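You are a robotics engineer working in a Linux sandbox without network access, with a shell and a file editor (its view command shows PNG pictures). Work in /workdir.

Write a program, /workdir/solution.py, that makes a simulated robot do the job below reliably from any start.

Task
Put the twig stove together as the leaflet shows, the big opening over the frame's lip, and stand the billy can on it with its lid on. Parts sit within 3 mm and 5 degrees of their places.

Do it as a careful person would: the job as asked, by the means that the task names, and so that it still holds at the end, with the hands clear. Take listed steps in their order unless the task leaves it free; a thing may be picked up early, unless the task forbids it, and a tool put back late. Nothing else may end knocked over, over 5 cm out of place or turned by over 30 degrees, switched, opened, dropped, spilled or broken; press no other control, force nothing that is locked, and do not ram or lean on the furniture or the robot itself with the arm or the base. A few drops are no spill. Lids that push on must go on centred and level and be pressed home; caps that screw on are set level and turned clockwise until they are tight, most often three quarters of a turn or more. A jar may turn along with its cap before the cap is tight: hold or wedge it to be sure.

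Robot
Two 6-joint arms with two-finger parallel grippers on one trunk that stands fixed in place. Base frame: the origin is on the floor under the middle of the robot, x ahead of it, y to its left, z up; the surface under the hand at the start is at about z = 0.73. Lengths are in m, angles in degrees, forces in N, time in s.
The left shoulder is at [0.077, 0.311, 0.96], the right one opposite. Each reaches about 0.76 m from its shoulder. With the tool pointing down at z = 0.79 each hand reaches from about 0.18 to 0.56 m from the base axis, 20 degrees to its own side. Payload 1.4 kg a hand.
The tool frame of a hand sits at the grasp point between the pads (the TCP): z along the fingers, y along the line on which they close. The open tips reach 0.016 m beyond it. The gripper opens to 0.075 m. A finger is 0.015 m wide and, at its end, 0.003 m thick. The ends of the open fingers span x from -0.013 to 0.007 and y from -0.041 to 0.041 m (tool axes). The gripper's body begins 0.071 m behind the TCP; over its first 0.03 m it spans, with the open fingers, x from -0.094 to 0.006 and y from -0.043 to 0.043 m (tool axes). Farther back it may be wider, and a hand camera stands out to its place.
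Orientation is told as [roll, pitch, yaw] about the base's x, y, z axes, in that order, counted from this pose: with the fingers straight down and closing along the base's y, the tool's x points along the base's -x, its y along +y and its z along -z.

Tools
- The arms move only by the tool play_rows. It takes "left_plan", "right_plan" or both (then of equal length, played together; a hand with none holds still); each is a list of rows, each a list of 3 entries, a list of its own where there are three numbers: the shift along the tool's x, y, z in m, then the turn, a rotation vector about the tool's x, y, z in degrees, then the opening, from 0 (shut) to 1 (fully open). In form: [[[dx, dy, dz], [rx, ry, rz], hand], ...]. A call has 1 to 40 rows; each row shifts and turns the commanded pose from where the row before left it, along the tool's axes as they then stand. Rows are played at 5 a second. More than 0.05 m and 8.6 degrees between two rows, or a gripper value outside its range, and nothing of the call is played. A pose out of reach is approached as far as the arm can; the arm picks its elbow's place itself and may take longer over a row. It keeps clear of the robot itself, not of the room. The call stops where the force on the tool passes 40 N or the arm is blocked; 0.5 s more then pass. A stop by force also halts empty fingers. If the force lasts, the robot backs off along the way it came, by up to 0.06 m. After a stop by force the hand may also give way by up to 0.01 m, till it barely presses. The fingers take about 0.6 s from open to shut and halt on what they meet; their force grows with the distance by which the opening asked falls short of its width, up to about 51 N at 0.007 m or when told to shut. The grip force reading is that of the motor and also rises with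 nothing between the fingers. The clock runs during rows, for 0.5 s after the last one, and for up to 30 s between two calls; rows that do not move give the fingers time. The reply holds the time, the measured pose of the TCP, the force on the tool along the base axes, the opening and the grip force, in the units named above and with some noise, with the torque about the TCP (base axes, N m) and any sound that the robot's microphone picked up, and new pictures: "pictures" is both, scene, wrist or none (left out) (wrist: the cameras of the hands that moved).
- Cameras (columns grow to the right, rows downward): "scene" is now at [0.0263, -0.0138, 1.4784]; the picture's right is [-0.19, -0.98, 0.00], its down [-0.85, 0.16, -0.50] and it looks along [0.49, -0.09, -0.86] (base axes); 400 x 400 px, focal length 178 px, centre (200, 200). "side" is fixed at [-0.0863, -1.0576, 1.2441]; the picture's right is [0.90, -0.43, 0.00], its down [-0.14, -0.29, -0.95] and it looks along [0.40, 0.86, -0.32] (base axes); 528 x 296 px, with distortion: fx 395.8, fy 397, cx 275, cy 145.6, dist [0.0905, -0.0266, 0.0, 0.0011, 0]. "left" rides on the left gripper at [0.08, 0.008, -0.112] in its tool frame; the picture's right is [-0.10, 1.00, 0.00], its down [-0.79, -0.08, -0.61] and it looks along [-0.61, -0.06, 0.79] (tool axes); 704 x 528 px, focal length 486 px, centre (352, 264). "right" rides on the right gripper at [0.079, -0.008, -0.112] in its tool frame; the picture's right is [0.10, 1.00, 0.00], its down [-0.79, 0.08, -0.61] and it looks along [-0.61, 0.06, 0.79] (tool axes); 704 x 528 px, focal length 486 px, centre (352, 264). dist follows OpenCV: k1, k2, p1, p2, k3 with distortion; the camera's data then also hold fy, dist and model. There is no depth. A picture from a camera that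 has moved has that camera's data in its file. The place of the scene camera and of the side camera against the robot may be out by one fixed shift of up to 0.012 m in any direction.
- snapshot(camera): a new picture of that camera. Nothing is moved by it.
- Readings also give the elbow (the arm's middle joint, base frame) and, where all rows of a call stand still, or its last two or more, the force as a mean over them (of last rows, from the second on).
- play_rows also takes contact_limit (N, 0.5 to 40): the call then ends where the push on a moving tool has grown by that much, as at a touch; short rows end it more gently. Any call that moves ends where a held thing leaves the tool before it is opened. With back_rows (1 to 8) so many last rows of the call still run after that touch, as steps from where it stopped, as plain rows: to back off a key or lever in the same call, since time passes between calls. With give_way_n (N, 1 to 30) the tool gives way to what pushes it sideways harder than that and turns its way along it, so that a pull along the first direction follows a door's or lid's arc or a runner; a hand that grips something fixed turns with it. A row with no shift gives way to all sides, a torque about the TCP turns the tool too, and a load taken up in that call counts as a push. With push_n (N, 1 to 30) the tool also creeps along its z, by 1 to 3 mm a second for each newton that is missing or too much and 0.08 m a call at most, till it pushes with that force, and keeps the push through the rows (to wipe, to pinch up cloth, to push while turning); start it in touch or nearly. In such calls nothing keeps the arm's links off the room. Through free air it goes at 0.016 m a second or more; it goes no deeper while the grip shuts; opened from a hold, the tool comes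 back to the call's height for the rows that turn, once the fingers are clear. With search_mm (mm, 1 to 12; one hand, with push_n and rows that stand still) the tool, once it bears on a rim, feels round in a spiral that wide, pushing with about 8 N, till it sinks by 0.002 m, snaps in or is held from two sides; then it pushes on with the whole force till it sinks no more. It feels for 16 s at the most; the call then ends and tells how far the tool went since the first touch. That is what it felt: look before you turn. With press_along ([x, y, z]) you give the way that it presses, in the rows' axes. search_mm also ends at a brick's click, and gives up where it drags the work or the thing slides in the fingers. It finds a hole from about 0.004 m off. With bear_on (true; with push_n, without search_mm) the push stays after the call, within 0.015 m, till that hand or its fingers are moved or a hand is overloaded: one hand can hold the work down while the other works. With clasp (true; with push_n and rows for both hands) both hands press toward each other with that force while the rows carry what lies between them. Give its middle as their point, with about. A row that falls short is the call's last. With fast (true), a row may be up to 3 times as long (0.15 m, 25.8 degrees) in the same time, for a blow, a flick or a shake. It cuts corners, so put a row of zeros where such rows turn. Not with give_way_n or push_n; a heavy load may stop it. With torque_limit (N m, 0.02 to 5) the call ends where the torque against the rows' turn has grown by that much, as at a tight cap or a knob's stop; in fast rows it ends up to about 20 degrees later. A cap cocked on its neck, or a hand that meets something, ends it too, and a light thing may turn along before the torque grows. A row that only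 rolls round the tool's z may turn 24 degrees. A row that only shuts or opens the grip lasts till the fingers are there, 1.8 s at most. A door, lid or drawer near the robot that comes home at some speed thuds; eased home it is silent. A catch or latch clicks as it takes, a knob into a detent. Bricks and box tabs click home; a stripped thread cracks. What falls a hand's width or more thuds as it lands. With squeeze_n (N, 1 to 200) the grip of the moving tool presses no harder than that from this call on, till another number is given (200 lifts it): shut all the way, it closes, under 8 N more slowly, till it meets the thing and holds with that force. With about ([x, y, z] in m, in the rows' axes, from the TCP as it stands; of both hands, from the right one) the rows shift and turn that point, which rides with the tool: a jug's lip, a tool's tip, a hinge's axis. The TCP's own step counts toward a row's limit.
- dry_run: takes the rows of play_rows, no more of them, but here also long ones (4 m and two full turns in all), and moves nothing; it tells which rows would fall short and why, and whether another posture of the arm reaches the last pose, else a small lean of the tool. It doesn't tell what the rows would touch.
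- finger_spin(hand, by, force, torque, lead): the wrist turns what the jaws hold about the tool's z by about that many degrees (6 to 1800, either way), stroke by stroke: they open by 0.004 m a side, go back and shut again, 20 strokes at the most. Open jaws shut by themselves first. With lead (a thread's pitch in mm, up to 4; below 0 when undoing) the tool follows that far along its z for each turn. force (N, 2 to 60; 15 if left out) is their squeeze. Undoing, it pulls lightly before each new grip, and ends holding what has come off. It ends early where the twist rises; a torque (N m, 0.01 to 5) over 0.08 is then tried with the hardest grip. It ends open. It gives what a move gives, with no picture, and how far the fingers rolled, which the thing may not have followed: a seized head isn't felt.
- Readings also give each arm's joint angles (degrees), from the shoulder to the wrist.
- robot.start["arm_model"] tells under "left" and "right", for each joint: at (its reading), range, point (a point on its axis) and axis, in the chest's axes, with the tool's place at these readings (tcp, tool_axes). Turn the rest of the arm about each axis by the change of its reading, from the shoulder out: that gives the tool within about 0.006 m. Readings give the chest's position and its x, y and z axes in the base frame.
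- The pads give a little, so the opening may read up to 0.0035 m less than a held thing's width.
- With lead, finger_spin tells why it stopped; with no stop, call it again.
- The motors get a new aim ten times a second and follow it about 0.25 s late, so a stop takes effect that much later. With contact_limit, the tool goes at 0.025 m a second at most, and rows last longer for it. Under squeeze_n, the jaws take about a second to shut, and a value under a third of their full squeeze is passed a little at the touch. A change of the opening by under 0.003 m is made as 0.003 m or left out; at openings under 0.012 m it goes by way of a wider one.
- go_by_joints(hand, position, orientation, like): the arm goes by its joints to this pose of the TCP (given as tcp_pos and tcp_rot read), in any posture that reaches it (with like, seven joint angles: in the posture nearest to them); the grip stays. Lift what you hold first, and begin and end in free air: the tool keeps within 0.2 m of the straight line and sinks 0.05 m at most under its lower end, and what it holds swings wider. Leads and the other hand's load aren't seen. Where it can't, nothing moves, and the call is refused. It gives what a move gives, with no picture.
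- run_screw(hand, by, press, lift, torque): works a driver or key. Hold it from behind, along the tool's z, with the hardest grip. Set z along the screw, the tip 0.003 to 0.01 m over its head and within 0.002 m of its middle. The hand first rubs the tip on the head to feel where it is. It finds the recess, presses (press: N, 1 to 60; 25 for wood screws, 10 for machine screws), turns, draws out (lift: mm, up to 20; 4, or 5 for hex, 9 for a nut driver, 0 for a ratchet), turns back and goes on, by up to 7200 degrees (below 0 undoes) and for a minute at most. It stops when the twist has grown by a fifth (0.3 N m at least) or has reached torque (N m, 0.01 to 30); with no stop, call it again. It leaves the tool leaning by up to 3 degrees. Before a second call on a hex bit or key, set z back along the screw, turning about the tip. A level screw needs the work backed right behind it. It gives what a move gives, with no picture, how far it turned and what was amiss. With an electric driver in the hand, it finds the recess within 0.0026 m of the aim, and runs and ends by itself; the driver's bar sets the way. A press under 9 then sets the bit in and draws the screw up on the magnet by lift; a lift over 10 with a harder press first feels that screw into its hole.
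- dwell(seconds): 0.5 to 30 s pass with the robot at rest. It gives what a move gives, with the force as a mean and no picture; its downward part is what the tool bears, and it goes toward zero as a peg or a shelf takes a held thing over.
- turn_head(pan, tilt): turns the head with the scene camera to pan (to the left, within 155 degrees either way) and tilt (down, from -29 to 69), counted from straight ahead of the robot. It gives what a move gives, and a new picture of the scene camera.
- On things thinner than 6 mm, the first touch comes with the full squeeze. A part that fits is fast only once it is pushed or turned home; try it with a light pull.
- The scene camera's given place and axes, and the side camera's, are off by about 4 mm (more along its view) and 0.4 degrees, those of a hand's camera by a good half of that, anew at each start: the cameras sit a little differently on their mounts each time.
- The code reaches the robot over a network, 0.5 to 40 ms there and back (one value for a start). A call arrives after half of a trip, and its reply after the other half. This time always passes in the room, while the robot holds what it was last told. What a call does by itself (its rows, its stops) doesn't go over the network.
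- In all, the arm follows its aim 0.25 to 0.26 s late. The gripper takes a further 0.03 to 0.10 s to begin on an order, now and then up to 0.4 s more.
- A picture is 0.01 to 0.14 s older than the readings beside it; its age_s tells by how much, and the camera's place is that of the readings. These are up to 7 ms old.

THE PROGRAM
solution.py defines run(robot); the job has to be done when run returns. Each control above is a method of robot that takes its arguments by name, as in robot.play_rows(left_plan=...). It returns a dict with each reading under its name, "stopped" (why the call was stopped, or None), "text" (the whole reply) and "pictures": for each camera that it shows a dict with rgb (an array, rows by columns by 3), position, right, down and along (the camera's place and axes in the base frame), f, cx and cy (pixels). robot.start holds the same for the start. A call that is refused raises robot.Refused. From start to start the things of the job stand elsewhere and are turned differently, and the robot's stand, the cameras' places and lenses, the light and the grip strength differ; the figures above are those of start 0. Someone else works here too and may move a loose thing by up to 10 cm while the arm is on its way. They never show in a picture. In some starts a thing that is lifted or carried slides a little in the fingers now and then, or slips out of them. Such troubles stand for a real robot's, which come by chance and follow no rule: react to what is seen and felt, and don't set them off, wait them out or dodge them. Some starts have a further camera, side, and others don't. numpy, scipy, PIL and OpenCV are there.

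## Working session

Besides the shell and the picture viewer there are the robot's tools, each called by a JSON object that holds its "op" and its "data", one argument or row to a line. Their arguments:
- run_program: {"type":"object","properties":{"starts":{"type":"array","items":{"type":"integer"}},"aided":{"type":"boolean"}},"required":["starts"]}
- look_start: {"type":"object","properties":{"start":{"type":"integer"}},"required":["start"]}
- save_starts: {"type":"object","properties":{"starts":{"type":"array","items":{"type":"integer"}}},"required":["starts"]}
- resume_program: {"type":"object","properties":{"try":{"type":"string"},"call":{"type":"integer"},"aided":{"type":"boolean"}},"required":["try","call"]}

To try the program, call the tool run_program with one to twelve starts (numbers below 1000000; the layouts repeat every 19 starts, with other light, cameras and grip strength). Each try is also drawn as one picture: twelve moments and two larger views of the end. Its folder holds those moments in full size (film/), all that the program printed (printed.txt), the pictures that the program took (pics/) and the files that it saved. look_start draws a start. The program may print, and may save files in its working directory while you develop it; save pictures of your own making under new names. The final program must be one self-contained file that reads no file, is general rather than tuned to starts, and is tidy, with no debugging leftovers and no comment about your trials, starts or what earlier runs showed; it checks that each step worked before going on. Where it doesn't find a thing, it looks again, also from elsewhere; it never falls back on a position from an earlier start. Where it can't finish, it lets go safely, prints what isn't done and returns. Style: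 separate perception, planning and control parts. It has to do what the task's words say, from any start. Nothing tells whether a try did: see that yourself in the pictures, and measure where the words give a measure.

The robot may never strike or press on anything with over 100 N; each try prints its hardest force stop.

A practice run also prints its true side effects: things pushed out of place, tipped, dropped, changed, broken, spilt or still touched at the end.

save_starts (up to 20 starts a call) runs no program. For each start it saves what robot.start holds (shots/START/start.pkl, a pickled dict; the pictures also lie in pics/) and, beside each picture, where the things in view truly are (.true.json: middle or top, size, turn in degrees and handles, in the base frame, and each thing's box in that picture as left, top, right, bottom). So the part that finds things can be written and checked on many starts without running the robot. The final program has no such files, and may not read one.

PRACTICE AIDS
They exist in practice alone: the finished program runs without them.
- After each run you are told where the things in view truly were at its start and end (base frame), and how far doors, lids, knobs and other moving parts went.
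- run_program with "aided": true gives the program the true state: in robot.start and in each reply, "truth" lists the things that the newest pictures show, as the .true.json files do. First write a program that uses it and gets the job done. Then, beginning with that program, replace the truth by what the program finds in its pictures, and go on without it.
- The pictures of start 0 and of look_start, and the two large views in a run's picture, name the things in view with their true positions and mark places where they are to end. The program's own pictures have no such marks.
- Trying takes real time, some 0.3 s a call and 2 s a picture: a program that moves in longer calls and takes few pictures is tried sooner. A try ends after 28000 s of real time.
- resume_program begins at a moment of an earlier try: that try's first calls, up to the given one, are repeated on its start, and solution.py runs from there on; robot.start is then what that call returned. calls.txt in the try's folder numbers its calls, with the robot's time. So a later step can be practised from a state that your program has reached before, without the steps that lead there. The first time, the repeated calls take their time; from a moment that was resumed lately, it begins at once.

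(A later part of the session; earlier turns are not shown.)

```bash
cd /workdir; cat src/05* src/06*
```

```text
# ======================================================================================================
# Perception: likely places of a thing in the head camera's picture
# ======================================================================================================

Tint = namedtuple('Tint', 'mean scatter')            # log brightness, red over green, green over blue
Blob = namedtuple('Blob', 'tint height radius')

BENCH_TINT = Tint((0, 0, 0), (0.13, 0.017, 0.022))
IRON = Tint((-0.42, -0.01, -0.04), (0.13, 0.017, 0.025))
RUST = Tint((-0.29, 0.04, -0.03), (0.14, 0.02, 0.025))
TAN = Tint((-0.21, 0.08, 0.17), (0.2, 0.03, 0.06))
GREEN = Tint((-0.35, -0.16, 0.16), (0.22, 0.07, 0.07))

CELL = 5 * MM
BENCH_GRID = np.stack(np.meshgrid(np.arange(0.2, 0.8, CELL), np.arange(-0.56, 0.56, CELL), indexing='ij'), -1)


def bench_colours(picture, height):
    """For each cell of the bench the colour that shows at that height over it, against the bench's own."""
    points = np.dstack([BENCH_GRID, np.full(BENCH_GRID.shape[:2], BENCH_Z + height)])
    pixels = project(picture, apply(inverse(camera_pose(picture)), points)).astype(np.float32)
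    image = cv2.remap(picture['rgb'].astype(np.float32), pixels, None, cv2.INTER_LINEAR)
    red, green, blue = np.moveaxis(np.log(cv2.GaussianBlur(image, (0, 0), 1) + 8), -1, 0)
    colours = np.dstack([(red + green + blue) / 3, red - green, green - blue])
    return colours - np.median(colours[(abs(BENCH_GRID - (0.48, 0)) < (0.17, 0.35)).all(-1)], 0)


def likeness(colours, tint):
    return np.exp(-0.5 * (((colours - tint.mean) / tint.scatter) ** 2).sum(-1))


def free_to_the_left(picture, outline):
    """The y up to which the bench is bare to the left of the things that have these outline points."""
    eye = np.array(picture['position'])
    shadow = eye + (outline - eye) * (BENCH_Z - eye[2]) / (outline[:, 2:] - eye[2])
    x, y = np.moveaxis(BENCH_GRID, -1, 0)
    strip = (y > shadow[:, 1].max() + 20 * MM) & (abs(x - 0.51) < 0.14)
    coloured = np.linalg.norm(bench_colours(picture, 0)[..., 1:], axis=-1) > 0.08
    taken = (coloured & strip).sum(0) >= 3
    return y[0, taken.argmax() if taken.any() else -1] - 10 * MM


def likely_place(picture, blob, tints, taken):
    """The bench point at which a blob of these tints stands out most; taken are (point, radius) to skip."""
    colours = bench_colours(picture, blob.height)
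    own = np.max([likeness(colours, tint) for tint in tints], 0)
    share = own / (own + likeness(colours, BENCH_TINT) + 0.03)
    distance = np.hypot(*np.mgrid[-30:31, -30:31]) * CELL
    disc, ring = distance < blob.radius, abs(distance - 1.5 * blob.radius - 10 * MM) < 10 * MM
    score = cv2.filter2D(share, -1, disc / disc.sum() - ring / ring.sum())
    for point, radius in taken:
        score[np.linalg.norm(BENCH_GRID - point, axis=-1) < radius] = -1
    return BENCH_GRID[np.unravel_index(score.argmax(), score.shape)]


# ======================================================================================================
# Perception: one Kalman filter over the places of the things and the errors of the arms
# ======================================================================================================

SEEN_PLAINLY, SEEN_WELL, SEEN = 0.75, 0.62, 0.48     # share of a model's edge points that meet an edge
FEWEST_POINTS = 35
SURPRISE = 22
FIT_FLOOR, GROUP_FLOOR = spread(0.15, 0.1), spread(1.0, 0.7)
RANGE_ERROR = 0.0025                                 # of a fit, along the line of sight
SEARCH_FLOOR, ANY_ROUND_TURN = spread(0.8, 0.6), spread(0, (0, 0, 3))
PINCHED_FLAT, PINCHED_ROUND = spread((1.5, 0.4, 1.5), (0.6, 1.5, 0.6)), spread((2.5, 1, 2.5), 3.5)
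UNKNOWN_PLACE = spread((16, 16, 0.5), (0.15, 0.15, 8))


def on_bench_spread(millimetres, degrees):
    return spread((millimetres, millimetres, 0.01), (0.01, 0.01, degrees))


def nearest_turn(part, place):
    """Of the poses in which a part looks as it does at place, the nearest to its own."""
    period = 360 / part.shape.symmetry if part.shape.symmetry else 1e-6
    return place @ turn('z', period * round(yaw_of(inverse(place) @ part.pose) / period))


def seat_error(part, base, seat):
    return motion_between(nearest_turn(part, base.pose @ seat), part.pose)


class Body:
    """Something rigid whose pose is estimated against its parent (None: the base frame)."""

    def __init__(self, parent, local, covariance):
        self.parent, self.local, self.prior = parent, local, covariance

    @property
    def pose(self):
        return self.local if self.parent is None else self.parent.pose @ self.local

    def slopes(self):
        return adjoint(self.pose)

    def correct(self, change):
        self.local = self.local @ twist(change)


class Thing(Body):
    """A part of the kit or a holder. It is lost until a hand camera has found it."""

    def __init__(self, name, shape, blob, holder=None, slot=None):
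        super().__init__(holder, np.eye(4) if slot is None else slot, spread((1.5, 0.6, 0.5), (1.5, 0.4, 0.5)))
        self.name, self.shape, self.blob, self.lost = name, shape, blob, holder is None
        self.holder, self.home = holder, slot            # where it is kept: on a holder, or (None) on the bench

    @property
    def root(self):
        return self.parent.root if isinstance(self.parent, Thing) else self

    @property
    def on_bench(self):
        return self.parent is None

    @property
    def in_hand(self):
        return not self.on_bench and self.root is self

    def about_pads(self, covariance):
        """A held thing's covariance from one that is given about the pads, in the tool's axes."""
        carry = adjoint(inverse(self.local) @ shift(z=PAD_MIDDLE))
        return carry @ covariance @ carry.T

    @property
    def slip(self):
        """How far the thing may have shifted when it is not where it is expected."""
        if self.in_hand:
            return self.about_pads(spread((5, 1, 5), (5, 8, 5) if self.shape.rounds else (2, 8, 2)))
        return on_bench_spread(7, 5) if self.on_bench else spread(2.5, 2.5)


class Arm:
    """An arm's readings and how they err: each joint has an offset, sags under weight and has play."""
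    OFFSET, SAG, PLAY = slice(0, 6), slice(6, 12), slice(12, 18)
    PLAY_SPREAD = np.array([0.11, 0.14, 0.08, 0.15, 0.1, 0.06]) * DEG
    parent = None

    def __init__(self, side, tool, picture):
        self.side, self.read, self.opening, self.lens = side, backward(side, tool)[0], 1.0, picture
        self.errors = np.r_[np.zeros(6), np.array([0, 0.7, 1.5, 4.5, 4.5, 0]) * DEG, np.zeros(6)]
        self.prior = np.diag(np.r_[np.array([1, 1.3, 1.3, 2.2, 1.6, 2.2, 0, 0.7, 2, 1.5, 2, 0]) * DEG,
                                   self.PLAY_SPREAD] ** 2)
        self.mount = inverse(tool) @ camera_pose(picture)
        self.tool = Body(self, np.eye(4), spread(2, 0.05))
        self.camera = Body(self.tool, self.mount, spread((1.7, 1.7, 2.5), 0.2))
        self.correct(0)

    def error_at(self, joints):
        errors = self.errors
        return errors[self.OFFSET] + errors[self.SAG] * gravity_levers(self.side, joints) + errors[self.PLAY]

    def solve(self, tools):
        """True joint angles for true poses of the tool, and their slack."""
        return backward(self.side, tools @ inverse(self.tool.local), self.errors[self.OFFSET])

    def slopes(self):
        columns = jacobian(self.side, self.joints)
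        return np.hstack([columns, columns * gravity_levers(self.side, self.joints), columns])

    def correct(self, change):
        self.errors = self.errors + change
        self.joints = self.read + self.error_at(self.read + self.errors[self.OFFSET])
        self.pose = forward(self.side, self.joints).tool


class World:
    """The estimates of all bodies with their joint covariance."""

    def __init__(self, arms, things):
        self.arms, self.things = arms, things
        bodies = [body for arm in arms for body in (arm, arm.tool, arm.camera)] + things
        ends = np.cumsum([len(body.prior) for body in bodies])
        self.index = {body: slice(end - len(body.prior), end) for body, end in zip(bodies, ends)}
        self.covariance = np.zeros((ends[-1], ends[-1]))
        for body in bodies:
            self.loosen(body, body.prior)

    def other(self, arm):
        return self.arms[arm is self.arms[0]]

    def family(self, thing):
        """A thing and all that it carries."""
        return [thing] + [member for child in self.things if child.parent is thing for member in self.family(child)]

    def held(self, arm):
        return next((thing for thing in self.things if thing.parent is arm.tool), None)

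    def members(self, things):
        return [(thing.shape, inverse(things[0].pose) @ thing.pose) for thing in things]

    def scene(self):
        """The poses of the things that are neither lost nor in a hand."""
        return {thing: thing.pose for thing in self.things if thing.root.on_bench and not thing.root.lost}

    def load(self, arm):
        """Balls, in the tool's axes, that stand for what an arm holds."""
        held = self.held(arm)
        points = [apply(held.local @ at, shape.skeleton) for shape, at in self.members(self.family(held))] if held else []
        return np.pad(np.vstack(points + [np.zeros((0, 3))]), ((0, 0), (0, 1)), constant_values=2 * MM)

    def _slopes(self, body, against):
        """How a body's small motion against another, in its own axes, depends on the state."""
        result = np.zeros((6, len(self.covariance)))
        for link, sign in ((body, 1), (against, -1)):
            while link is not None:
                result[:, self.index[link]] += sign * link.slopes()
                link = link.parent
        return adjoint(inverse(body.pose)) @ result

    def doubt(self, body, against):
        slopes = self._slopes(body, against)
        return slopes @ self.covariance @ slopes.T

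    def loosen(self, body, covariance):
        self.covariance[self.index[body], self.index[body]] += covariance

    def put(self, thing, parent, local, covariance):
        """Starts a thing's estimate afresh."""
        thing.parent, thing.local = parent, local
        self.covariance[self.index[thing]] = self.covariance[:, self.index[thing]] = 0
        self.loosen(thing, covariance)

    def attach(self, thing, parent, covariance):
        """From now on a thing goes with this parent; covariance tells how far it may shift as that begins."""
        change = np.eye(len(self.covariance))
        change[self.index[thing]] = self._slopes(thing, parent)
        thing.local, thing.parent = thing.pose if parent is None else inverse(parent.pose) @ thing.pose, parent
        self.covariance = change @ self.covariance @ change.T
        self.loosen(thing, covariance)

    def take_reading(self, arm, tool):
        """Follows an arm to a new reading; the farther a joint has turned, the less is known of its play."""
        read = backward(arm.side, tool)[0]
        travel, arm.read = abs(read - arm.read), read
        kept = np.r_[np.ones(12), np.exp(-travel / (20 * DEG))]
        self.covariance[self.index[arm]] *= kept[:, None]
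        self.covariance[:, self.index[arm]] *= kept
        self.loosen(arm, np.diag(np.r_[np.zeros(12), arm.PLAY_SPREAD ** 2 * (1 - np.exp(-travel / (2 * DEG)))]))
        arm.correct(arm.errors * (kept - 1))

    def pinch(self, arm, part, grip):
        """From now on a part goes with a hand, whose pads have centred it and turned it flat to them."""
        in_plane = motion_between(grip, inverse(part.pose) @ arm.tool.pose) * (1, 0, 1, 0, 1, 0)
        part.parent, part.local = arm.tool, inverse(grip @ twist(in_plane))
        self.put(part, arm.tool, part.local, part.about_pads(PINCHED_ROUND if part.shape.rounds else PINCHED_FLAT))

    def _weighing(self, slopes, information, floor):
        return np.linalg.inv(np.eye(6) + information @ (slopes @ self.covariance @ slopes.T + floor))

    def _update(self, slopes, information, evidence, floor):
        gain = self.covariance @ slopes.T
        weighed = gain @ self._weighing(slopes, information, floor)
        self.covariance = self.covariance - weighed @ information @ gain.T
        self.covariance = (self.covariance + self.covariance.T) / 2
        for body, index in self.index.items():
            body.correct(weighed[index] @ evidence)

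    def absorb(self, arm, thing, fit, floor):
        """Takes in a fit. If it is a surprise, the thing is taken to have slipped."""
        evidence = fit.information @ motion_between(inverse(arm.camera.pose) @ thing.pose, fit.pose) + fit.pull
        off = np.linalg.solve(fit.information + np.linalg.inv(spread(30, 20)), evidence)
        ray = RANGE_ERROR * np.r_[inverse(fit.pose)[:3, 3], 0, 0, 0]
        slopes, floor = self._slopes(thing, arm.camera), floor + np.outer(ray, ray)
        if off @ self._weighing(slopes, fit.information, floor) @ fit.information @ off > SURPRISE:
            self.loosen(thing, thing.slip)
        self._update(slopes, fit.information, evidence, floor)

    def bed(self, part, base, seat, play):
        """Takes in that a part lies in its seat within play, if that agrees with what was seen; tells if so."""
        off = motion_between(part.pose, nearest_turn(part, base.pose @ seat))
        slopes, information = self._slopes(part, base), np.linalg.inv(play)
        agrees = off @ self._weighing(slopes, information, 0) @ information @ off < SURPRISE
        if agrees:
            self._update(slopes, information, information @ off, 0)
        return agrees

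    def screen(self, arm, camera, apart):
        """A test of which points (axes of that camera pose) the other arm or things not in apart hide."""
        other = self.other(arm)
        centres, radii = arm_balls(other.side, other.joints, other.opening)
        centres = apply(inverse(camera), centres)
        solids = [(thing.shape, inverse(thing.pose) @ camera) for thing in self.things
                  if thing not in apart and not thing.root.lost]

        def blocked(points):
            along = np.clip(points @ centres.T / (points ** 2).sum(1, keepdims=True), 0, 1)
            hidden = (np.linalg.norm(along[..., None] * points[:, None] - centres, axis=2) < radii + MM).any(1)
            for shape, place in solids:
                hidden |= shape.hides(place[:3, 3], apply(place, points))
            return hidden

        return blocked

    def shown(self, arm, camera, group, members=None):
        """The edges of a group, or of members in its stead, that a hand camera would see from a pose."""
        return visible_edges(arm.lens, free_view(arm.lens, arm.mount, arm.opening), inverse(camera) @ group[0].pose,
                             members or self.members(group), self.screen(arm, camera, group))


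class Sighting:
    """One picture of a hand camera, compared with the world and taken into it."""

    def __init__(self, world, arm, picture):
        self.world, self.arm = world, arm
        world.take_reading(arm, camera_pose(picture) @ inverse(arm.mount))
        self.photo = Photo(picture, free_view(picture, arm.mount, arm.opening))

    def _in_camera(self, thing):
        return inverse(self.arm.camera.pose) @ thing.pose

    def follow(self, group):
        """The evidence that a rigid group is near its expected place: above 0 for it, below 0 against it."""
        thing, world, photo = group[0], self.world, self.photo
        members, expected = world.members(group), self._in_camera(thing)
        count = len(world.shown(self.arm, self.arm.camera.pose, group).points)
        if count < FEWEST_POINTS:
            return 0.0
        blocked = world.screen(self.arm, self.arm.camera.pose, group)
        near = 3 * world.doubt(thing, self.arm.camera) + SEARCH_FLOOR + ANY_ROUND_TURN * bool(thing.shape.rounds)
        fit, edge_on = photo.match(members, [expected], near, blocked), thing.shape.edge_on(inverse(expected)[:3, 3])
        if fit.share < SEEN_WELL and not edge_on:
            wide = photo.match(members, [expected], near + thing.slip, blocked)
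            if wide.share > SEEN_WELL and wide.count > 2 * FEWEST_POINTS and wide.merit > 1.3 * fit.merit + 5:
                fit = wide
        if fit.share < SEEN:
            return (fit.share - SEEN_WELL) * count * (count > 2 * FEWEST_POINTS and not (edge_on and thing.in_hand))
        if not edge_on and fit.count >= FEWEST_POINTS:
            world.absorb(self.arm, thing, fit, FIT_FLOOR if len(group) == 1 else GROUP_FLOOR)
        return 1.0 if edge_on else (fit.share - CHANCE_HITS) * fit.count

    def check(self, focus):
        """Follows all groups in view, then the things in focus one by one. Tells the evidence for each."""
        evidence = {}
        for root in dict.fromkeys(thing.root for thing in focus + self.world.things if not thing.root.lost):
            group = self.world.family(root)
            evidence[root] = self.follow(group)
            if len(group) > 1 and evidence[root]:
                for thing in group:
                    if (thing in focus or evidence[root] < 0) and (thing is root or evidence[root] > 0):
                        evidence[thing] = max(self.follow([thing]), evidence.get(thing, -np.inf))
        return evidence

    def search(self, thing):
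        """Looks for a lost thing on the bench near its guessed place, at any turn; tells how well it shows."""
        world, shape, group = self.world, thing.shape, self.world.family(thing)
        members, blocked = world.members(group), world.screen(self.arm, self.arm.camera.pose, group)
        count = 24 // shape.symmetry if shape.symmetry else 1
        guesses = [self._in_camera(thing) @ turn('z', 15 * k) for k in range(count)]
        fit = self.photo.match(members, guesses, world.doubt(thing, self.arm.camera) + SEARCH_FLOOR, blocked)
        for _ in range(2 * bool(fit.count and shape.look_alikes)):
            others = [self.photo.match(members, [fit.pose @ other], spread((5, 5, 2), (1.5, 1.5, 3)), blocked)
                      for other in shape.look_alikes]
            best = max([fit] + others, key=lambda fit: fit.merit)
            if best is fit:
                break
            fit = best
        if fit.share < (SEEN + SEEN_WELL) / 2 or fit.count < 2 * FEWEST_POINTS:
            return 0.0
        world.put(thing, None, upright(self.arm.camera.pose @ fit.pose), UNKNOWN_PLACE)
        world.absorb(self.arm, thing, fit, GROUP_FLOOR)
        return fit.share

    def mark_turn(self, thing):
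        """By how many degrees a thing's lip or handle shows turned from where it is expected, or None."""
        mark, place = thing.shape.mark, self._in_camera(thing)
        blocked = self.world.screen(self.arm, self.arm.camera.pose, self.world.family(thing))

        def hidden(points):
            return blocked(points) | mark.rest.hides(inverse(place)[:3, 3], apply(inverse(place), points))

        guesses = [place @ turn('z', 360 * k / mark.turns) for k in range(mark.turns)]
        play = spread(0.8, (0.4, 0.4, 0.3 * mark.turns))
        fit = self.photo.match([(mark.shape, np.eye(4))], guesses, play, hidden)
        return yaw_of(inverse(place) @ fit.pose) if fit.share > SEEN and fit.merit > 6 else None
```

```bash
cd /workdir; sed -n 1,270p src/07*
```

```text
# ======================================================================================================
# Planning: clearance and routes
# ======================================================================================================

ROUTE_MARGIN = 22 * MM
FAR_ENOUGH = 50 * MM
KIT_HEIGHT = 0.11
NEIGHBOUR_GAP = 0.165
MAP_CELL, MAP_CORNER, MAP_SIZE = 2 * MM, np.array([0.1, -0.6]), np.array([400, 600])
PARKED = {side: backward(side, shift(0.27, y, 1.0) @ TOOL_DOWN)[0] for side, y in ((LEFT, 0.42), (RIGHT, -0.42))}


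class Patch:
    """The kit's own part of the bench. Beside and behind it stand other people's things and the leaflet."""

    def __init__(self, footprints, bare_to=0.0):
        points, middles = np.vstack(footprints), [(f[:, 1].min() + f[:, 1].max()) / 2 for f in footprints]
        sides, cells = ConvexHull(points).equations, MAP_CORNER + MAP_CELL * np.indices(MAP_SIZE).transpose(1, 2, 0)
        self.rim = 22 * MM - (cells @ sides[:, :2].T + sides[:, 2]).max(-1)
        left, right = max(max(middles) + NEIGHBOUR_GAP, bare_to) / MM, (min(middles) - NEIGHBOUR_GAP) / MM
        bench, back, wide = BENCH_Z / MM, points[:, 0].max() / MM + 15, (-2000, 2000)
        self.surroundings = room = Shape()
        room.bulk(wide, wide, (0, bench))
        room.bulk((200, 2000), (left, 2000), (0, bench + 30))
        room.bulk((470, 2000), (left, 2000), (0, bench + 195))
        room.bulk((200, 2000), (right, -2000), (0, bench + 195))
        for height in range(0, 400, 50):
            room.bulk((back + 0.35 * height, 2000), wide, (0, bench + height + 50))
        room.bulk((-2000, 140), wide, (0, 900))                                        # the robot's stand
        room.bulk((-2000, 70), (-90, 90), (0, 2000))                                   # and its neck

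    def room(self, solids, points):
        """How far points are, seen from above, from solids and from the patch's rim; below 0 beyond them."""
        def cells(places):
            return np.clip((places[..., :2] - MAP_CORNER) / MAP_CELL + 0.5, 0, MAP_SIZE - 1).astype(np.int32)

        free = np.ones(MAP_SIZE, np.uint8)
        for shape, place in solids:
            cv2.fillConvexPoly(free, cv2.convexHull(cells(apply(place, shape.points))[:, ::-1].copy()), 0)
        outside, inside = (cv2.distanceTransform(part, cv2.DIST_L2, 5) for part in (free, 1 - free))
        return np.minimum((outside - inside) * MAP_CELL, self.rim)[tuple(np.moveaxis(cells(points), -1, 0))]


def distance_to(solids, points):
    """Distance of points from solids, which are (shape, pose), as far as it matters."""
    result = np.full(points.shape[:-1], 2.2 * FAR_ENOUGH)
    for shape, place in solids:
        local = apply(inverse(place), points.reshape(-1, 3)).reshape(points.shape)
        near = np.maximum(shape.points.min(0) - local, local - shape.points.max(0)).max(-1) < result
        result[near] = np.minimum(result[near], shape.distance(local[near]))
    return result


def solids_of(scene, but=()):
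    return [(thing.shape, place) for thing, place in scene.items() if thing not in but]


class Space:
    """The room that one arm has among solids, at one opening of its fingers and with one load.

    The hand is meant to work near the close solids, so its distance from those counts fourfold.
    """

    def __init__(self, patch, arm, solids, opening, close=(), load=(), other_arm=None, floor=BENCH_Z):
        self.patch, self.arm, self.solids, self.opening = patch, arm, solids, opening
        self.close, self.load, self.other_arm, self.floor = close, load, other_arm, floor

    def clearance(self, joints):
        centres, radii = arm_balls(self.arm.side, joints, self.opening, self.load)
        distance = np.minimum(distance_to(self.solids, centres), self.patch.surroundings.distance(centres))
        distance = np.minimum(distance, centres[..., 2] - self.floor)
        if self.other_arm:
            between = cdist(centres.reshape(-1, 3), self.other_arm[0]) - self.other_arm[1] - 15 * MM
            distance = np.minimum(distance, between.min(1).reshape(distance.shape))
        distance = np.minimum(distance - radii, 4 * (distance_to(self.close, centres) - radii))
        return np.minimum(distance.min(-1), FAR_ENOUGH)


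def joint_line(side, a, b, step):
    """Postures from a (left out) to b, the hand moving by about step between them."""
    ends = forward(side, np.array([a, b])).tool[:, :3, 3]
    count = int(np.ceil((np.linalg.norm(ends[1] - ends[0]) + 0.2 * abs(b - a).max()) / step))
    return np.linspace(a, b, max(count, 1) + 1)[1:]


def plan_route(space, goal, random):
    """Corner postures of a short clear way to goal, or None: a lazily checked random roadmap."""
    arm, ends = space.arm, np.array([space.arm.joints, goal])
    tools, end_clearance = forward(arm.side, ends).tool, space.clearance(ends)

    def clear(joints):
        away = cdist(forward(arm.side, joints).tool[:, :3, 3], tools[:, :3, 3])
        return space.clearance(joints) > np.minimum((end_clearance - 2 * MM + 0.15 * away).min(1), ROUTE_MARGIN)

    if clear(joint_line(arm.side, *ends, 8 * MM)).all():
        return [goal]
    rises = [raised(tool, height) for tool in tools for height in (0.02, 0.05, 0.09, 0.13, 0.18)]
    scattered = tools[np.arange(200) % 2] @ twist(random.normal(size=(200, 6)) * np.repeat([0, 10 * DEG], 3))
    scattered[:, :3, 3] += random.normal(size=(200, 3)) * (0.05, 0.07, 0.05) + (-0.03, 0, 0.07)
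    joints, slack = arm.solve(np.vstack([rises, scattered]))
    nodes = np.vstack([joints[slack > 2], PARKED[arm.side]])
    nodes = np.vstack([ends, nodes[clear(nodes)]])
    tips = forward(arm.side, nodes).tool[:, :3, 3]
    cost, checked = cdist(tips, tips) + 0.15 * cdist(nodes, nodes) + 0.02, set()
    for _ in range(1000):
        towards_goal, way = dijkstra(cost, indices=1, return_predecessors=True)[1], [0]
        if towards_goal[0] < 0:
            break
        while way[-1] != 1:
            way.append(towards_goal[way[-1]])
        for a, b in zip(way, way[1:]):
            if (a, b) not in checked and not clear(joint_line(arm.side, nodes[a], nodes[b], 8 * MM)).all():
                cost[a, b] = cost[b, a] = 0
                break
            checked.add((a, b))
        else:
            return nodes[way[1:]]
    return None


# ======================================================================================================
# Planning: grips, and which arm takes which part to which seat
# ======================================================================================================

Grips = namedtuple('Grips', 'tools tilts width opening rise')
Step = namedtuple('Step', 'parts base seats fitting')
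Fitting = namedtuple('Fitting', 'depth push leeway play')
Move = namedtuple('Move', 'merit arm part grip seat')

HOVER = 12 * MM
AMPLE, PLENTY, GOOD, USABLE = 16, 12, 7, 1.5         # merits: a move's least slack, or clearance in mm


def grips(anchors, width, opening, rise, tilts=(-8, 0, 10, 20, 28, 36, 43, 50, 56)):
    """Tool poses in a thing's axes that pinch it across y at each anchor, from either end, at each tilt."""
    cases = list(itertools.product(anchors, (0, 180), tilts))
    tools = [anchor @ turn('z', flip) @ turn('y', -tilt) @ TOOL_DOWN @ shift(z=-PAD_MIDDLE)
             for anchor, flip, tilt in cases]
    return Grips(np.array(tools), np.array([abs(tilt) for *_, tilt in cases]),
                 width * MM, opening * MM / FULL_OPENING, rise * MM)


PLATE_GRIPS = grips([shift(x * MM, 0, 87 * MM) for x in (-20, 0, 20)], width=2, opening=24, rise=34)
GRIPS = {
    FEED_PLATE: PLATE_GRIPS,
    VENT_PLATE: PLATE_GRIPS,
    GRATE: grips([shift(z=32 * MM) @ turn('z', 90)], width=6, opening=28, rise=30),
    BAR: grips([shift(z=22 * MM)], width=2, opening=22, rise=26),
    CAN: grips([turn('z', a) @ shift(0, 42.5 * MM, 57 * MM) for a in range(0, 360, 20)], width=5, opening=28, rise=34),
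    LID: grips([shift(z=24 * MM) @ turn('z', a) for a in range(0, 180, 20)], width=19, opening=44, rise=30),
    FRAME: grips([turn('z', a) @ shift(52 * MM, 52 * MM, 58 * MM) @ turn('z', b)
                  for a in range(0, 360, 90) for b in (0, 90)], width=13, opening=40, rise=66),
}


def equal_turns(shape, any_turn=False):
    """The turns about its own axis in which a part may take its seat."""
    every = 20 if any_turn or not shape.symmetry else 360 // shape.symmetry
    return np.array([turn('z', angle) for angle in range(0, 360, every)])


def lift_out(part, scene):
    """How far a part has to rise to be clear of what it stands in or on."""
    heights = np.arange(26, 130, 4) * MM
    points = apply(scene[part], part.shape.skeleton) + heights[:, None, None] * (0, 0, 1)
    below = [(part.parent.shape, scene[part.parent])] if part.parent in scene else []
    return heights[np.argmax(distance_to(below, points).min(1) > HOVER)]


def merits(arm, tools, heights, space=None):
    """The merit of each tool pose with the vertical way over it: reach, and clearance if a space is given."""
    joints, slack = arm.solve(tools[..., None, :, :] + [shift(z=height) - np.eye(4) for height in heights])
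    merit = np.minimum(slack.min(-1), AMPLE)
    within = merit > 0
    if space and within.any():
        merit[within] = np.minimum(merit[within], space.clearance(joints[within]).min(-1) / MM)
    return merit


class MovePlanner:
    """Rates the ways in which the arms can take parts to their seats in a scene, real or imagined."""

    def __init__(self, world, patch):
        self.world, self.patch = world, patch

    def workspace(self, arm, part, solids, place):
        """The room for a hand that handles a part, close to the solids that stand at a place."""
        close, others = [], []
        for shape, at in solids:
            (close if np.linalg.norm((at - place)[:2, 3]) < 80 * MM else others).append((shape, at))
        return Space(self.patch, arm, others, GRIPS[part.shape].opening, close)

    def picks(self, arm, part, scene):
        """The grips in which an arm can take up a part, or the one in which it holds it, and their merits."""
        if part.parent is arm.tool:
            return inverse(part.local)[None], np.array([AMPLE])
        if part not in scene:
            return np.zeros((0, 4, 4)), np.zeros(0)
        options = GRIPS[part.shape]
        heights = np.linspace(0, max(options.rise, lift_out(part, scene)), 3)
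        space = self.workspace(arm, part, solids_of(scene), scene[part.root])
        merit = merits(arm, scene[part] @ options.tools, heights, space)
        merit = np.minimum(merit, AMPLE - 0.002 * options.tilts ** 2)
        return options.tools[merit > 0], merit[merit > 0]

    def ease(self, part, scene):
        """The mean merit of the nine best grips on a part, since a seat may suit only some of them."""
        return np.sort(np.concatenate([self.picks(arm, part, scene)[1] for arm in self.world.arms]))[-9:].sum() / 9

    def moves(self, step, scene, any_turn=False):
        """The best way to share out a step's parts among its seats, as a list of moves."""
        table = {}
        for part in step.parts:
            picks = {arm: self.picks(arm, part, scene) for arm in self.world.arms}
            for k in range(len(step.seats)):
                table[part, k] = max((self._move(arm, part, picks[arm], step, k, scene, any_turn) for arm in picks),
                                     key=lambda move: move.merit)
        choices = [[table[pair] for pair in zip(step.parts, order)]
                   for order in itertools.permutations(range(len(step.seats)))]
        return max(choices, key=lambda moves: min(m.merit for m in moves) + 0.1 * sum(m.merit for m in moves))

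    def _move(self, arm, part, picks, step, k, scene, any_turn):
        (tools, picking), base = picks, scene[step.base]
        if not len(tools):
            return Move(-100, arm, part, None, step.seats[k])
        seats = step.seats[k] @ equal_turns(part.shape, any_turn and part.shape is CAN)
        placing = (base @ seats[:, None] @ tools).reshape(-1, 4, 4)
        heights = np.linspace(0, max(step.fitting.depth + HOVER, GRIPS[part.shape].rise), 4)
        reach = np.minimum(merits(arm, placing, heights), np.tile(picking, len(seats)))
        best = np.argsort(-reach)[:40]
        beside = [(part.shape, base @ seat) for seat in step.seats[:k] + step.seats[k + 1:]]
        space = self.workspace(arm, part, solids_of(scene, [part]) + beside, base)
        merit = np.minimum(reach[best], merits(arm, placing[best], heights, space))
        turned, grip = divmod(best[merit.argmax()], len(tools))
        return Move(merit.max(), arm, part, tools[grip], seats[turned])

    def rehearse(self, steps, scene, enough=0.0):
        """The least merit of all moves of these steps; the count ends once it is under enough."""
        scene, least = dict(scene), AMPLE
        for step in steps:
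            for move in self.moves(step, scene, any_turn=True):
                scene[move.part], least = scene[step.base] @ move.seat, min(least, move.merit)
            if least < enough:
                break
        return least

    def reach(self, step, scene, bases):
        """By reach alone, a step's merit for each of many places of its base."""
        table = np.full((len(step.parts), len(step.seats), len(bases)), -1.0)
        scene = {thing: scene[thing] for thing in scene if thing.root in [part.root for part in step.parts]}
        for arm in self.world.arms:
            picks = [self.picks(arm, part, scene) for part in step.parts]
            tools = np.vstack([tools for tools, _ in picks])
            if not len(tools):
                continue
            tools, index = np.unique(tools, axis=0, return_inverse=True)
            shares = np.split(index.ravel(), np.cumsum([len(picking) for _, picking in picks]))
            for (k, seat), turned in itertools.product(enumerate(step.seats), equal_turns(step.parts[0].shape)):
                near = np.linalg.norm((bases @ seat)[:, :2, 3] - SHOULDER[arm.side][:2], axis=1) < 0.68
                placing = merits(arm, bases[near, None] @ (seat @ turned @ tools), [step.fitting.depth + HOVER])
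                for row, share, (_, picking) in zip(table[:, k], shares, picks):
                    row[near] = np.maximum(row[near], np.minimum(placing[:, share], picking).max(1, initial=-1))
        return np.max([table[range(len(order)), order].min(0)
                       for order in itertools.permutations(range(len(step.seats)))], 0)


# ======================================================================================================
# Planning: shifting things on the bench, so that the arms reach them
```

```bash
cd /workdir; sed -n 271,520p src/07*; cat src/08*
```

```text
# ======================================================================================================

Stroke = namedtuple('Stroke', 'merit arm thing handle grip goal')

BENCH_MARGIN = 7 * MM
HOLDER_LEEWAY, HOLDER_TURN = 36 * MM, 18
WAY_COST, STROKE_COST = 20, 1.5                      # in merit: of each metre of sliding, and of each stroke


def spots(places):
    """Coordinates of places on the bench in which distances tell how far a thing's rim has to slide."""
    return np.concatenate([places[..., :2, 3], 0.07 * places[..., :2, 0]], -1)


def keeps_clear(room, way):
    """Whether there is room enough after so long a way; near its start (the first) it may be as tight as there."""
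    return room > np.minimum(BENCH_MARGIN, room[0] - 3 * MM + 0.3 * way)


class BenchPlanner(MovePlanner):
    """Finds better places for things on the bench, and the strokes that take them there."""

    def imagined(self, thing, place, scene):
        """The scene with a thing, and all that it carries, at another place."""
        change = place @ inverse(scene[thing])
        return {**scene, **{member: change @ scene[member] for member in self.world.family(thing)}}

    def room_for(self, thing, places, scene):
        """Clearance of a thing at these places from the other things and from the patch's rim."""
        group = self.world.family(thing)
        points = np.vstack([apply(at, shape.skeleton) for shape, at in self.world.members(group)] + [np.zeros(3)])
        points = points[np.unique(np.round(points[:, :2] / (5 * MM)), axis=0, return_index=True)[1]]
        return self.patch.room(solids_of(scene, group), apply(places, points)).min(-1)

    def places_around(self, thing, centre, reach, spacing, turns, scene):
        """Free places for a thing on a grid around centre."""
        offsets = np.arange(-(reach // spacing), reach // spacing + 1) * spacing
        x, y, yaw = (axis.ravel() for axis in np.meshgrid(offsets, offsets, turns))
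        x, y, yaw = np.array([x + centre[0, 3], y + centre[1, 3], yaw + yaw_of(centre)])[:, np.hypot(x, y) <= reach]
        places = twist(np.column_stack([x, y, 0 * x + BENCH_Z, 0 * x, 0 * x, yaw * DEG]))
        return places[self.room_for(thing, places, scene) > BENCH_MARGIN]

    def stroke(self, thing, goal, scene):
        """The best way for a free hand to slide a thing straight to goal, or None."""
        group = self.world.family(thing)
        path = np.vstack([[scene[thing]], line(scene[thing], goal, 10)])
        way = np.linalg.norm(spots(path) - spots(path[0]), axis=1)
        if not keeps_clear(self.room_for(thing, path, scene) + 2 * MM, way).all():
            return None
        handles = [member for member in group if member.shape in GRIPS
                   and (member is thing or thing.shape is REST or member.shape in (FEED_PLATE, VENT_PLATE))]
        found = []
        for arm, handle in itertools.product(self.world.arms, handles):
            tools, merit = self.picks(arm, handle, scene)
            if self.world.held(arm) or not len(tools):
                continue
            options, grip = GRIPS[handle.shape], inverse(scene[thing]) @ scene[handle] @ tools
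            on_the_way = Space(self.patch, arm, solids_of(scene, group), options.opening)
            merit = np.minimum(merit, merits(arm, path[:, None] @ grip, [0], on_the_way).min(0))
            merit = np.minimum(merit, merits(arm, goal @ grip, [0, options.rise / 2, options.rise], on_the_way))
            found.append(Stroke(merit.max() - 3 * (handle is not thing), arm, thing, handle, tools[merit.argmax()], goal))
        return max((stroke for stroke in found if stroke.merit > USABLE), key=lambda s: s.merit, default=None)

    def better_place(self, thing, worth, scene, turns=(0,)):
        """The stroke that does most for the worth of a scene by shifting a thing, or None. Holders stay near home."""
        if thing.shape in GRIPS:
            price, places = WAY_COST, self.places_around(thing, scene[thing], 0.2, 40 * MM, turns, scene)
        else:
            price, places = 3 * WAY_COST, self.places_around(thing, thing.home, HOLDER_LEEWAY, HOLDER_LEEWAY / 3.01,
                                                             np.linspace(-HOLDER_TURN, HOLDER_TURN, 5), scene)
        costs = STROKE_COST + price * np.linalg.norm(spots(places) - spots(scene[thing]), axis=1)
        now = worth(scene)
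        best, chosen = now if now > USABLE else -np.inf, None
        for k in np.argsort(costs)[:300]:
            if PLENTY - costs[k] <= best:
                break
            value = min(worth(self.imagined(thing, places[k], scene)), PLENTY)
            stroke = self.stroke(thing, places[k], scene) if value > max(best + costs[k], USABLE) else None
            if stroke:
                best, chosen = value - costs[k], stroke
        return chosen

    def free_place(self, arm, part, scene):
        """The free place on the bench, nearest to its home, where an arm can put the part that it holds."""
        places = self.places_around(part, part.home, 0.15, 15 * MM, np.arange(-180, 180, 30), scene)
        options = GRIPS[part.shape]
        space = Space(self.patch, arm, solids_of(scene), options.opening)
        merit = merits(arm, places @ inverse(part.local), [0, options.rise], space)
        if not (merit > 0).any():
            raise Failure(f'there is no room to put the {part.name} down')
        costs = 2 * WAY_COST * np.linalg.norm(spots(places) - spots(part.home), axis=1)
        return places[np.argmax(np.where(merit > 0, merit - costs, -np.inf))]


class SitePlanner:
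    """Finds the frame a site at which the arms reach the seats of some steps, and a way to slide it there."""

    def __init__(self, planner, frame, steps, scene):
        self.planner, self.frame, self.steps = planner, frame, steps
        sites = planner.places_around(frame, scene[frame], 0.3, 14 * MM, np.arange(-180, 180, 12), {})
        self.places = np.vstack([[scene[frame]], sites])
        tree = KDTree(spots(self.places))
        self.links = tree.sparse_distance_matrix(tree, 21 * MM, output_type='coo_matrix').tocsr()
        self.apart = np.linalg.norm(tree.data - tree.data[0], axis=1)
        self.reach = np.full(len(self.places), float(AMPLE))
        for step in steps:
            if step.base is frame and step.parts[0].shape is not CAN:
                usable = self.reach > USABLE
                self.reach[usable] = np.minimum(self.reach[usable], planner.reach(step, scene, self.places[usable]))

    def _ways(self, scene):
        """For each site the cost of the way there, and the site before it on that way."""
        free = keeps_clear(self.planner.room_for(self.frame, self.places, scene), self.apart)
        lengths, before = dijkstra(self.links.multiply(np.where(free, 1, 1000)), indices=0, limit=1,
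                                   return_predecessors=True)
        return np.where(self.reach > USABLE, WAY_COST * lengths, np.inf), before

    def _strokes(self, site, before, scene):
        """The strokes, three at most, that take the frame along the way to a site; none if there are no such."""
        way, strokes = [], []
        while site > 0:
            way, site = way + [site], before[site]
        while way and len(strokes) < 3:
            tries = ((k, self.planner.stroke(self.frame, self.places[way[k]], scene)) for k in range(0, len(way), 2))
            left, stroke = next((pair for pair in tries if pair[1]), (0, None))
            if not stroke:
                return []
            way, strokes = way[:left], strokes + [stroke]
            scene = self.planner.imagined(self.frame, stroke.goal, scene)
        return [] if way else strokes

    def promise(self, scene):
        """By reach alone, the merit of the best site that the things of a scene leave open, less part of its cost."""
        return (self.reach - self._ways(scene)[0] / 3).max()

    def best(self, scene):
        """The merit of the best site in a scene, and the first stroke towards it."""
        costs, before = self._ways(scene)
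        score, merit, first = -100, -100, None
        for k in np.argsort(costs - self.reach)[:80]:
            if self.reach[k] - costs[k] < score + 0.5:
                break
            needed = max(USABLE, score + costs[k])
            exact = self.planner.rehearse(self.steps, self.planner.imagined(self.frame, self.places[k], scene), needed)
            strokes = self._strokes(k, before, scene) if exact > needed else []
            if strokes and exact - STROKE_COST * (len(strokes) - 1) > needed:
                score, merit, first = exact - costs[k] - STROKE_COST * (len(strokes) - 1), exact, strokes[0]
        return merit, first

    def plan(self, scene, movable):
        """The same, but if no good site is open, the first stroke may take another thing out of the way."""
        merit, first = self.best(scene)
        for thing in movable:
            stroke = self.planner.better_place(thing, self.promise, scene) if merit < GOOD else None
            if stroke:
                cleared = self.best(self.planner.imagined(thing, stroke.goal, scene))[0]
                if cleared > max(merit + STROKE_COST, USABLE):
                    merit, first = cleared, stroke
        return merit, first


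# ======================================================================================================
# Planning: where a hand camera should look from
# ======================================================================================================

View = namedtuple('View', 'worth arm joints')


def live_space(world, patch, arm, opening=None, other_postures=()):
    """The room that an arm has now. While a thing is lost, that is only what lies above the kit."""
    other = world.other(arm)
    floor = BENCH_Z + KIT_HEIGHT * any(thing.lost for thing in world.things)
    centres, radii = arm_balls(other.side, np.array([other.joints, *other_postures]), other.opening, world.load(other))
    return Space(patch, arm, solids_of(world.scene()), arm.opening if opening is None else opening, load=world.load(arm),
                 other_arm=(centres.reshape(-1, 3), np.tile(radii, len(centres))), floor=floor)


class ViewPlanner:
    """Draws camera poses that an arm can take around a point, and rates what they would show."""

    def __init__(self, world, space, random):
        self.world, self.space, self.arm, self.random = world, space, space.arm, random

    def _poses(self, middle, distances, elevations, avoid):
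        count = 5000
        azimuth, roll = self.random.uniform(-np.pi, np.pi, (2, count))
        angles = np.column_stack([azimuth, np.pi / 2 + self.random.uniform(*elevations, count) * DEG, roll])
        cameras = np.tile(np.eye(4), (count, 1, 1))
        cameras[:, :3, :3] = Rotation.from_euler('ZYZ', angles).as_matrix()
        cameras[:, :3, 3] = middle - cameras[:, :3, 2] * self.random.uniform(*distances, (count, 1))
        cameras = cameras @ turn('x', -9)
        joints, slack = self.arm.solve(cameras @ inverse(self.arm.camera.local))
        keep = slack > 8
        for place in avoid:
            keep &= np.linalg.norm(cameras[:, :3, 3] - place, axis=1) > 0.08
        cameras, joints = cameras[keep][:400], joints[keep][:400]
        keep = self.space.clearance(joints) > 30 * MM if len(joints) else []
        return list(zip(cameras[keep], joints[keep]))[:50]

    def _ranked(self, poses, worth):
        views = [View(worth(camera) - 0.02 * abs(joints - self.arm.joints).max(), self.arm, joints)
                 for camera, joints in poses]
        return sorted(views, key=lambda view: -view.worth)

    def whole(self, thing, avoid):
        """Views, best first, that show all of a thing; on the bench, however it is turned."""
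        group, halo = self.world.family(thing), Shape()
        points = np.vstack([apply(at, shape.skeleton) for shape, at in self.world.members(group)])
        radius, height = np.hypot(*points[:, :2].T).max(), points[:, 2].max()
        halo.circle((0, 0, 0), radius / MM)
        halo.circle((0, 0, height / MM), 0.7 * radius / MM)
        middle = apply(thing.pose, np.array([0, 0, height / 3]))

        def worth(camera):
            if thing.on_bench:
                share = len(self.world.shown(self.arm, camera, group, [(halo, np.eye(4))]).points) / len(halo.points)
            else:
                share = 3 * len(self.world.shown(self.arm, camera, group).points) / len(thing.shape.points)
            edge_on = thing.shape.edge_on((inverse(thing.pose) @ camera)[:3, 3])
            return share - edge_on - np.linalg.norm(camera[:3, 3] - middle)

        near = self._poses(middle, (0.17 + radius, 0.27 + radius), (32, 75), avoid)
        return self._ranked(near or self._poses(middle, (0.2 + radius, 0.42 + radius), (15, 75), avoid), worth)

    def fitting(self, part, base):
        """Views, best first, that tell where a part is against its base."""
        lever = np.diag([1, 1, 0.3, 0.05 ** 2, 0.05 ** 2, 0.05 ** 2 * bool(part.shape.symmetry)])

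        def doubt(camera, thing):
            slopes = self.world.shown(self.arm, camera, [thing]).slopes
            usable = len(slopes) > 2 * FEWEST_POINTS and not thing.shape.edge_on((inverse(thing.pose) @ camera)[:3, 3])
            information = edge_information(slopes, np.full(len(slopes), 0.15 * usable))[0]
            return np.linalg.inv(information + np.linalg.inv(spread(4, 4)))

        def worth(camera):
            return -np.sqrt(np.trace((doubt(camera, part) + doubt(camera, base)) @ lever)) / MM

        middle = part.pose[:3, 3] * (1, 1, 0) + (0, 0, (3 * part.pose[2, 3] + base.pose[2, 3]) / 4)
        return self._ranked(self._poses(middle, (0.22, 0.36), (15, 60), ()), worth)


# ======================================================================================================
# Control
# ======================================================================================================

BRISK, STEADY, GENTLE = 36 * MM, 22 * MM, 7 * MM         # way per row
FRICTION = np.array([0.12, 0.68, 0.45, 0.42, 0.18, 0.12]) * DEG      # by which a turning joint trails its command
TRIM_GAINS = np.array([0.8, 0.8, 0.45, 0.45, 0.8, 0.8])              # lower for the joints that stick and slip
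SLIGHT_TURN, SCATTER, MOST_BIAS = 0.15 * DEG, 1.5 * DEG, 4 * DEG
THINNEST = 0.6 * MM                                      # of what the fingers may hold
ROWS_PER_CALL = 40
MISS_WEIGHTS = np.array([1, 1, 0.4, 0.03, 0.03, 0.05])
HEADROOM = 20 * MM


def reading(reply, side):
    rotation = Rotation.from_euler('xyz', reply[side + '_tcp_rot'], degrees=True).as_matrix()
    return pose(rotation, reply[side + '_tcp_pos']) @ TOOL_DOWN


def miss(actual, wanted):
    """How far something is off its pose, with most weight on where it is sideways."""
    turned = motion_between(wanted, actual)[3:]
    return np.linalg.norm(np.r_[actual[:3, 3] - wanted[:3, 3], wanted[:3, :3] @ turned] * MISS_WEIGHTS)


def directions(start, path):
    """The way, from -1 to 1, in which each joint is turning at each posture of a path."""
    ways, behind = [], start
    for posture in path:
        behind = np.clip(behind, posture - SLIGHT_TURN, posture + SLIGHT_TURN)
        ways.append((posture - behind) / SLIGHT_TURN)
    return np.array(ways)


class Drive:
    """Moves one arm. Its soft joints come to rest short of their command, so it aims that much beyond."""

    def __init__(self, robot, world, arm):
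        self.robot, self.world, self.arm = robot, world, arm
        self.command = forward(arm.side, arm.read).tool
        self.aim, self.bias = arm.joints, np.zeros(6)    # the last posture asked for, and each joint's steady lag
        self.width = FULL_OPENING

    @property
    def dropped(self):
        """The part that the hand should hold, if its fingers have shut on nothing."""
        return self.world.held(self.arm) if self.width < THINNEST else None

    def _play(self, rows):
        side = self.arm.side
        for first in range(0, len(rows), ROWS_PER_CALL):
            plan = [[row[:3].tolist(), (row[3:] / DEG).tolist(), float(self.arm.opening)]
                    for row in rows[first:first + ROWS_PER_CALL]]
            try:
                reply = self.robot.play_rows(**{side + '_plan': plan})
            except self.robot.Refused as refusal:
                self.command = forward(side, self.arm.read).tool
                raise Failure(f'a move of the {side} arm was refused ({refusal})') from refusal
            for arm in self.world.arms:
                self.world.take_reading(arm, reading(reply, arm.side))
            self.width = reply[side + '_grip_width']
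            if reply['stopped']:
                self.command = reading(reply, side)
                raise Failure(f'the {side} arm was stopped ({reply["stopped"]})')
            if self.dropped:
                raise Failure(f'the {self.dropped.name} has slipped out')

    def _trim(self, wanted):
        """Learns from how far the joints are off a posture. Too large a bias is moved into the command."""
        side, short = self.arm.side, wanted - self.arm.joints
        self.bias = self.bias + short - (1 - TRIM_GAINS) * np.clip(short, -SCATTER, SCATTER)
        if abs(self.bias).max() > MOST_BIAS:
            self.command, self.bias = forward(side, backward(side, self.command)[0] - self.bias).tool, np.zeros(6)

    def follow(self, path, pace, touching=False):
        """Goes through these postures (true joint angles) and comes to rest."""
        arm, rows, path = self.arm, [], np.array(path)
        commands = path - arm.error_at(path) + self.bias + FRICTION * directions(arm.joints, path)
        for target in forward(arm.side, np.clip(commands, JOINT_LOW, JOINT_HIGH)).tool:
            motion = motion_between(self.command, target)
            count = int(max(np.linalg.norm(motion[:3]) / (1.3 * pace), np.linalg.norm(motion[3:]) / (8 * DEG))) + 1
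            for place in line(self.command, target, count):
                rows.append(motion_between(self.command, place))
                self.command = place
        self.aim = path[-1]
        self._play(rows + [np.zeros(6)])
        if not touching:
            self._trim(self.aim)

    def travel(self, corners):
        """Goes along a route, with a short rest at each corner so as not to cut it."""
        path, last, pace = [], self.arm.joints, STEADY if self.world.held(self.arm) else BRISK
        for corner in corners:
            path += [*joint_line(self.arm.side, last, corner, pace), corner]
            last = corner
        self.follow(path, pace)

    def _postures(self, places, body):
        joints, slack = self.arm.solve(places @ inverse(body.pose) @ self.arm.tool.pose)
        if slack[-1] < -3:
            raise Failure(f'the {self.arm.side} arm does not reach that far')
        return joints

    def glide(self, goal, body, touching=False):
        """Takes the tool, or a body that goes with it, straight to goal."""
        places = line(body.pose, goal, int(gap(body.pose, goal) / GENTLE) + 1)
        self.follow(self._postures(places, body), GENTLE, touching)

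    def rise(self, height):
        self.glide(raised(self.arm.tool.pose, height), self.arm.tool)

    def relax(self):
        """Stops pushing, if something holds the arm off its aim."""
        if gap(forward(self.arm.side, self.aim).tool, self.arm.pose) > 4 * MM:
            self.follow([self.arm.joints], GENTLE, touching=True)

    def retreat(self, height):
        """Takes the tool up by height: straight, or as much back along its fingers as the reach demands."""
        tool = self.arm.tool.pose
        back = tool @ shift(z=height / min(tool[2, 2], -0.5))
        goals = line(raised(tool, height), back, 3)
        goals = np.vstack([[raised(tool, height)], goals])
        self.glide(goals[np.argmax(np.minimum(self.arm.solve(goals)[1], 1))], self.arm.tool)

    def settle(self, goal, body, tolerance, tries=6):
        """Brings a body that goes with the tool to goal, going by the readings; tells how far off it stays."""
        stuck = 0
        for _ in range(tries):
            before = miss(body.pose, goal)
            if before < tolerance or stuck == 2:
                break
            self.glide(goal, body)
            stuck = stuck + 1 if miss(body.pose, goal) > max(0.9 * before, 5 * MM) else 0
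        return miss(body.pose, goal)

    def sink(self, seat, body, low, stride, push):
        """Lowers a body over a seat till it is low, or lags by push behind its aim; tells its height.

        It may touch things on the way, so it is trimmed only sideways.
        """
        aim = height = body.pose[2, 3] - seat[2, 3]
        for _ in range(20):
            if height < low or height - aim > push:
                break
            aim -= min(stride, height - low + 1.3 * MM)
            self.glide(raised(seat, aim), body, touching=True)
            height = body.pose[2, 3] - seat[2, 3]
            self._trim(self._postures(raised(seat, height)[None], body)[0])
        return height

    def drag(self, goal, body):
        """Slides a body over the bench to goal, aiming beyond it by as much as it stays behind."""
        aim = goal
        for _ in range(3):
            self.glide(aim, body, touching=True)
            behind = motion_between(body.pose, goal) * (1, 1, 0, 0, 0, 1)
            if not 2.5 * MM < gap(twist(behind), np.eye(4)) < 30 * MM:
                break
            aim = aim @ twist(0.8 * behind)

    def set_fingers(self, opening):
        self.arm.opening = opening
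        self._play([np.zeros(6)] * 4)

    def picture(self):
        return self.robot.snapshot(camera=self.arm.side)['pictures'][self.arm.side]


class Pilot:
    """Takes the arms about the bench, clear of the things and of each other."""

    def __init__(self, robot, world, random):
        self.world, self.random, self.patch = world, random, None
        self.drives = {arm: Drive(robot, world, arm) for arm in world.arms}

    def space(self, arm, opening=None, other_postures=()):
        return live_space(self.world, self.patch, arm, opening, other_postures)

    def withdraw(self, arm):
        """Lifts a hand till neither it nor its load is in or against anything, straight up if it reaches."""
        space, tool = self.space(arm), arm.tool.pose
        space.other_arm = None
        if space.clearance(arm.joints[None])[0] >= 4 * MM:
            return
        for back in (0, 0.5, 1):
            way = (1 - back) * np.array([0, 0, 1]) - back * tool[:3, 2]
            goals = np.array([shift(*way * length) @ tool for length in np.arange(5, 140, 5) * MM])
            joints, slack = arm.solve(goals)
            way_out = (space.clearance(joints) > 8 * MM) & (slack > -3)
            if way_out.any():
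                return self.drives[arm].glide(goals[way_out.argmax()], arm.tool)
        raise Failure(f'the {arm.side} hand cannot get clear')

    def make_way(self, arm, postures):
        """Parks the other arm if it is near any of these postures of an arm."""
        space = self.space(arm)
        space.solids = []
        beside_other = space.clearance(postures)
        space.other_arm = None
        if (beside_other < np.minimum(space.clearance(postures), 40 * MM)).any():
            self.park(self.world.other(arm))

    def try_route(self, arm, goal, opening):
        """Takes an arm to a posture if there is a clear route past the other one; tells if so."""
        self.withdraw(arm)
        route = plan_route(self.space(arm, max(arm.opening, opening)), goal, self.random)
        if route is not None:
            arm.opening = opening
            self.drives[arm].travel(route)
        return route is not None

    def park(self, arm):
        if abs(arm.joints - PARKED[arm.side]).max() > 6 * DEG and not self.try_route(arm, PARKED[arm.side], arm.opening):
            raise Failure(f'there is no clear way back for the {arm.side} arm')

    def travel(self, arm, goal, opening):
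        """Takes an arm to a posture by a clear route; the other one makes way if it has to."""
        self.make_way(arm, goal[None])
        if not self.try_route(arm, goal, opening):
            self.park(self.world.other(arm))
            if not self.try_route(arm, goal, opening):
                raise Failure(f'there is no clear way for the {arm.side} arm')

    def hover(self, arm, tool, height, opening):
        """Takes the tool to a height over a pose, or a little more, and tells the postures of the way down."""
        heights = (height + HEADROOM, height + HEADROOM / 2, height, height / 2, 0)
        joints, slack = arm.solve(np.array([raised(tool, height) for height in heights]))
        self.make_way(arm, joints)
        self.travel(arm, joints[0 if slack[0] > 3 else 1 if slack[1] > 3 else 2], opening)
        return joints[2:]
```

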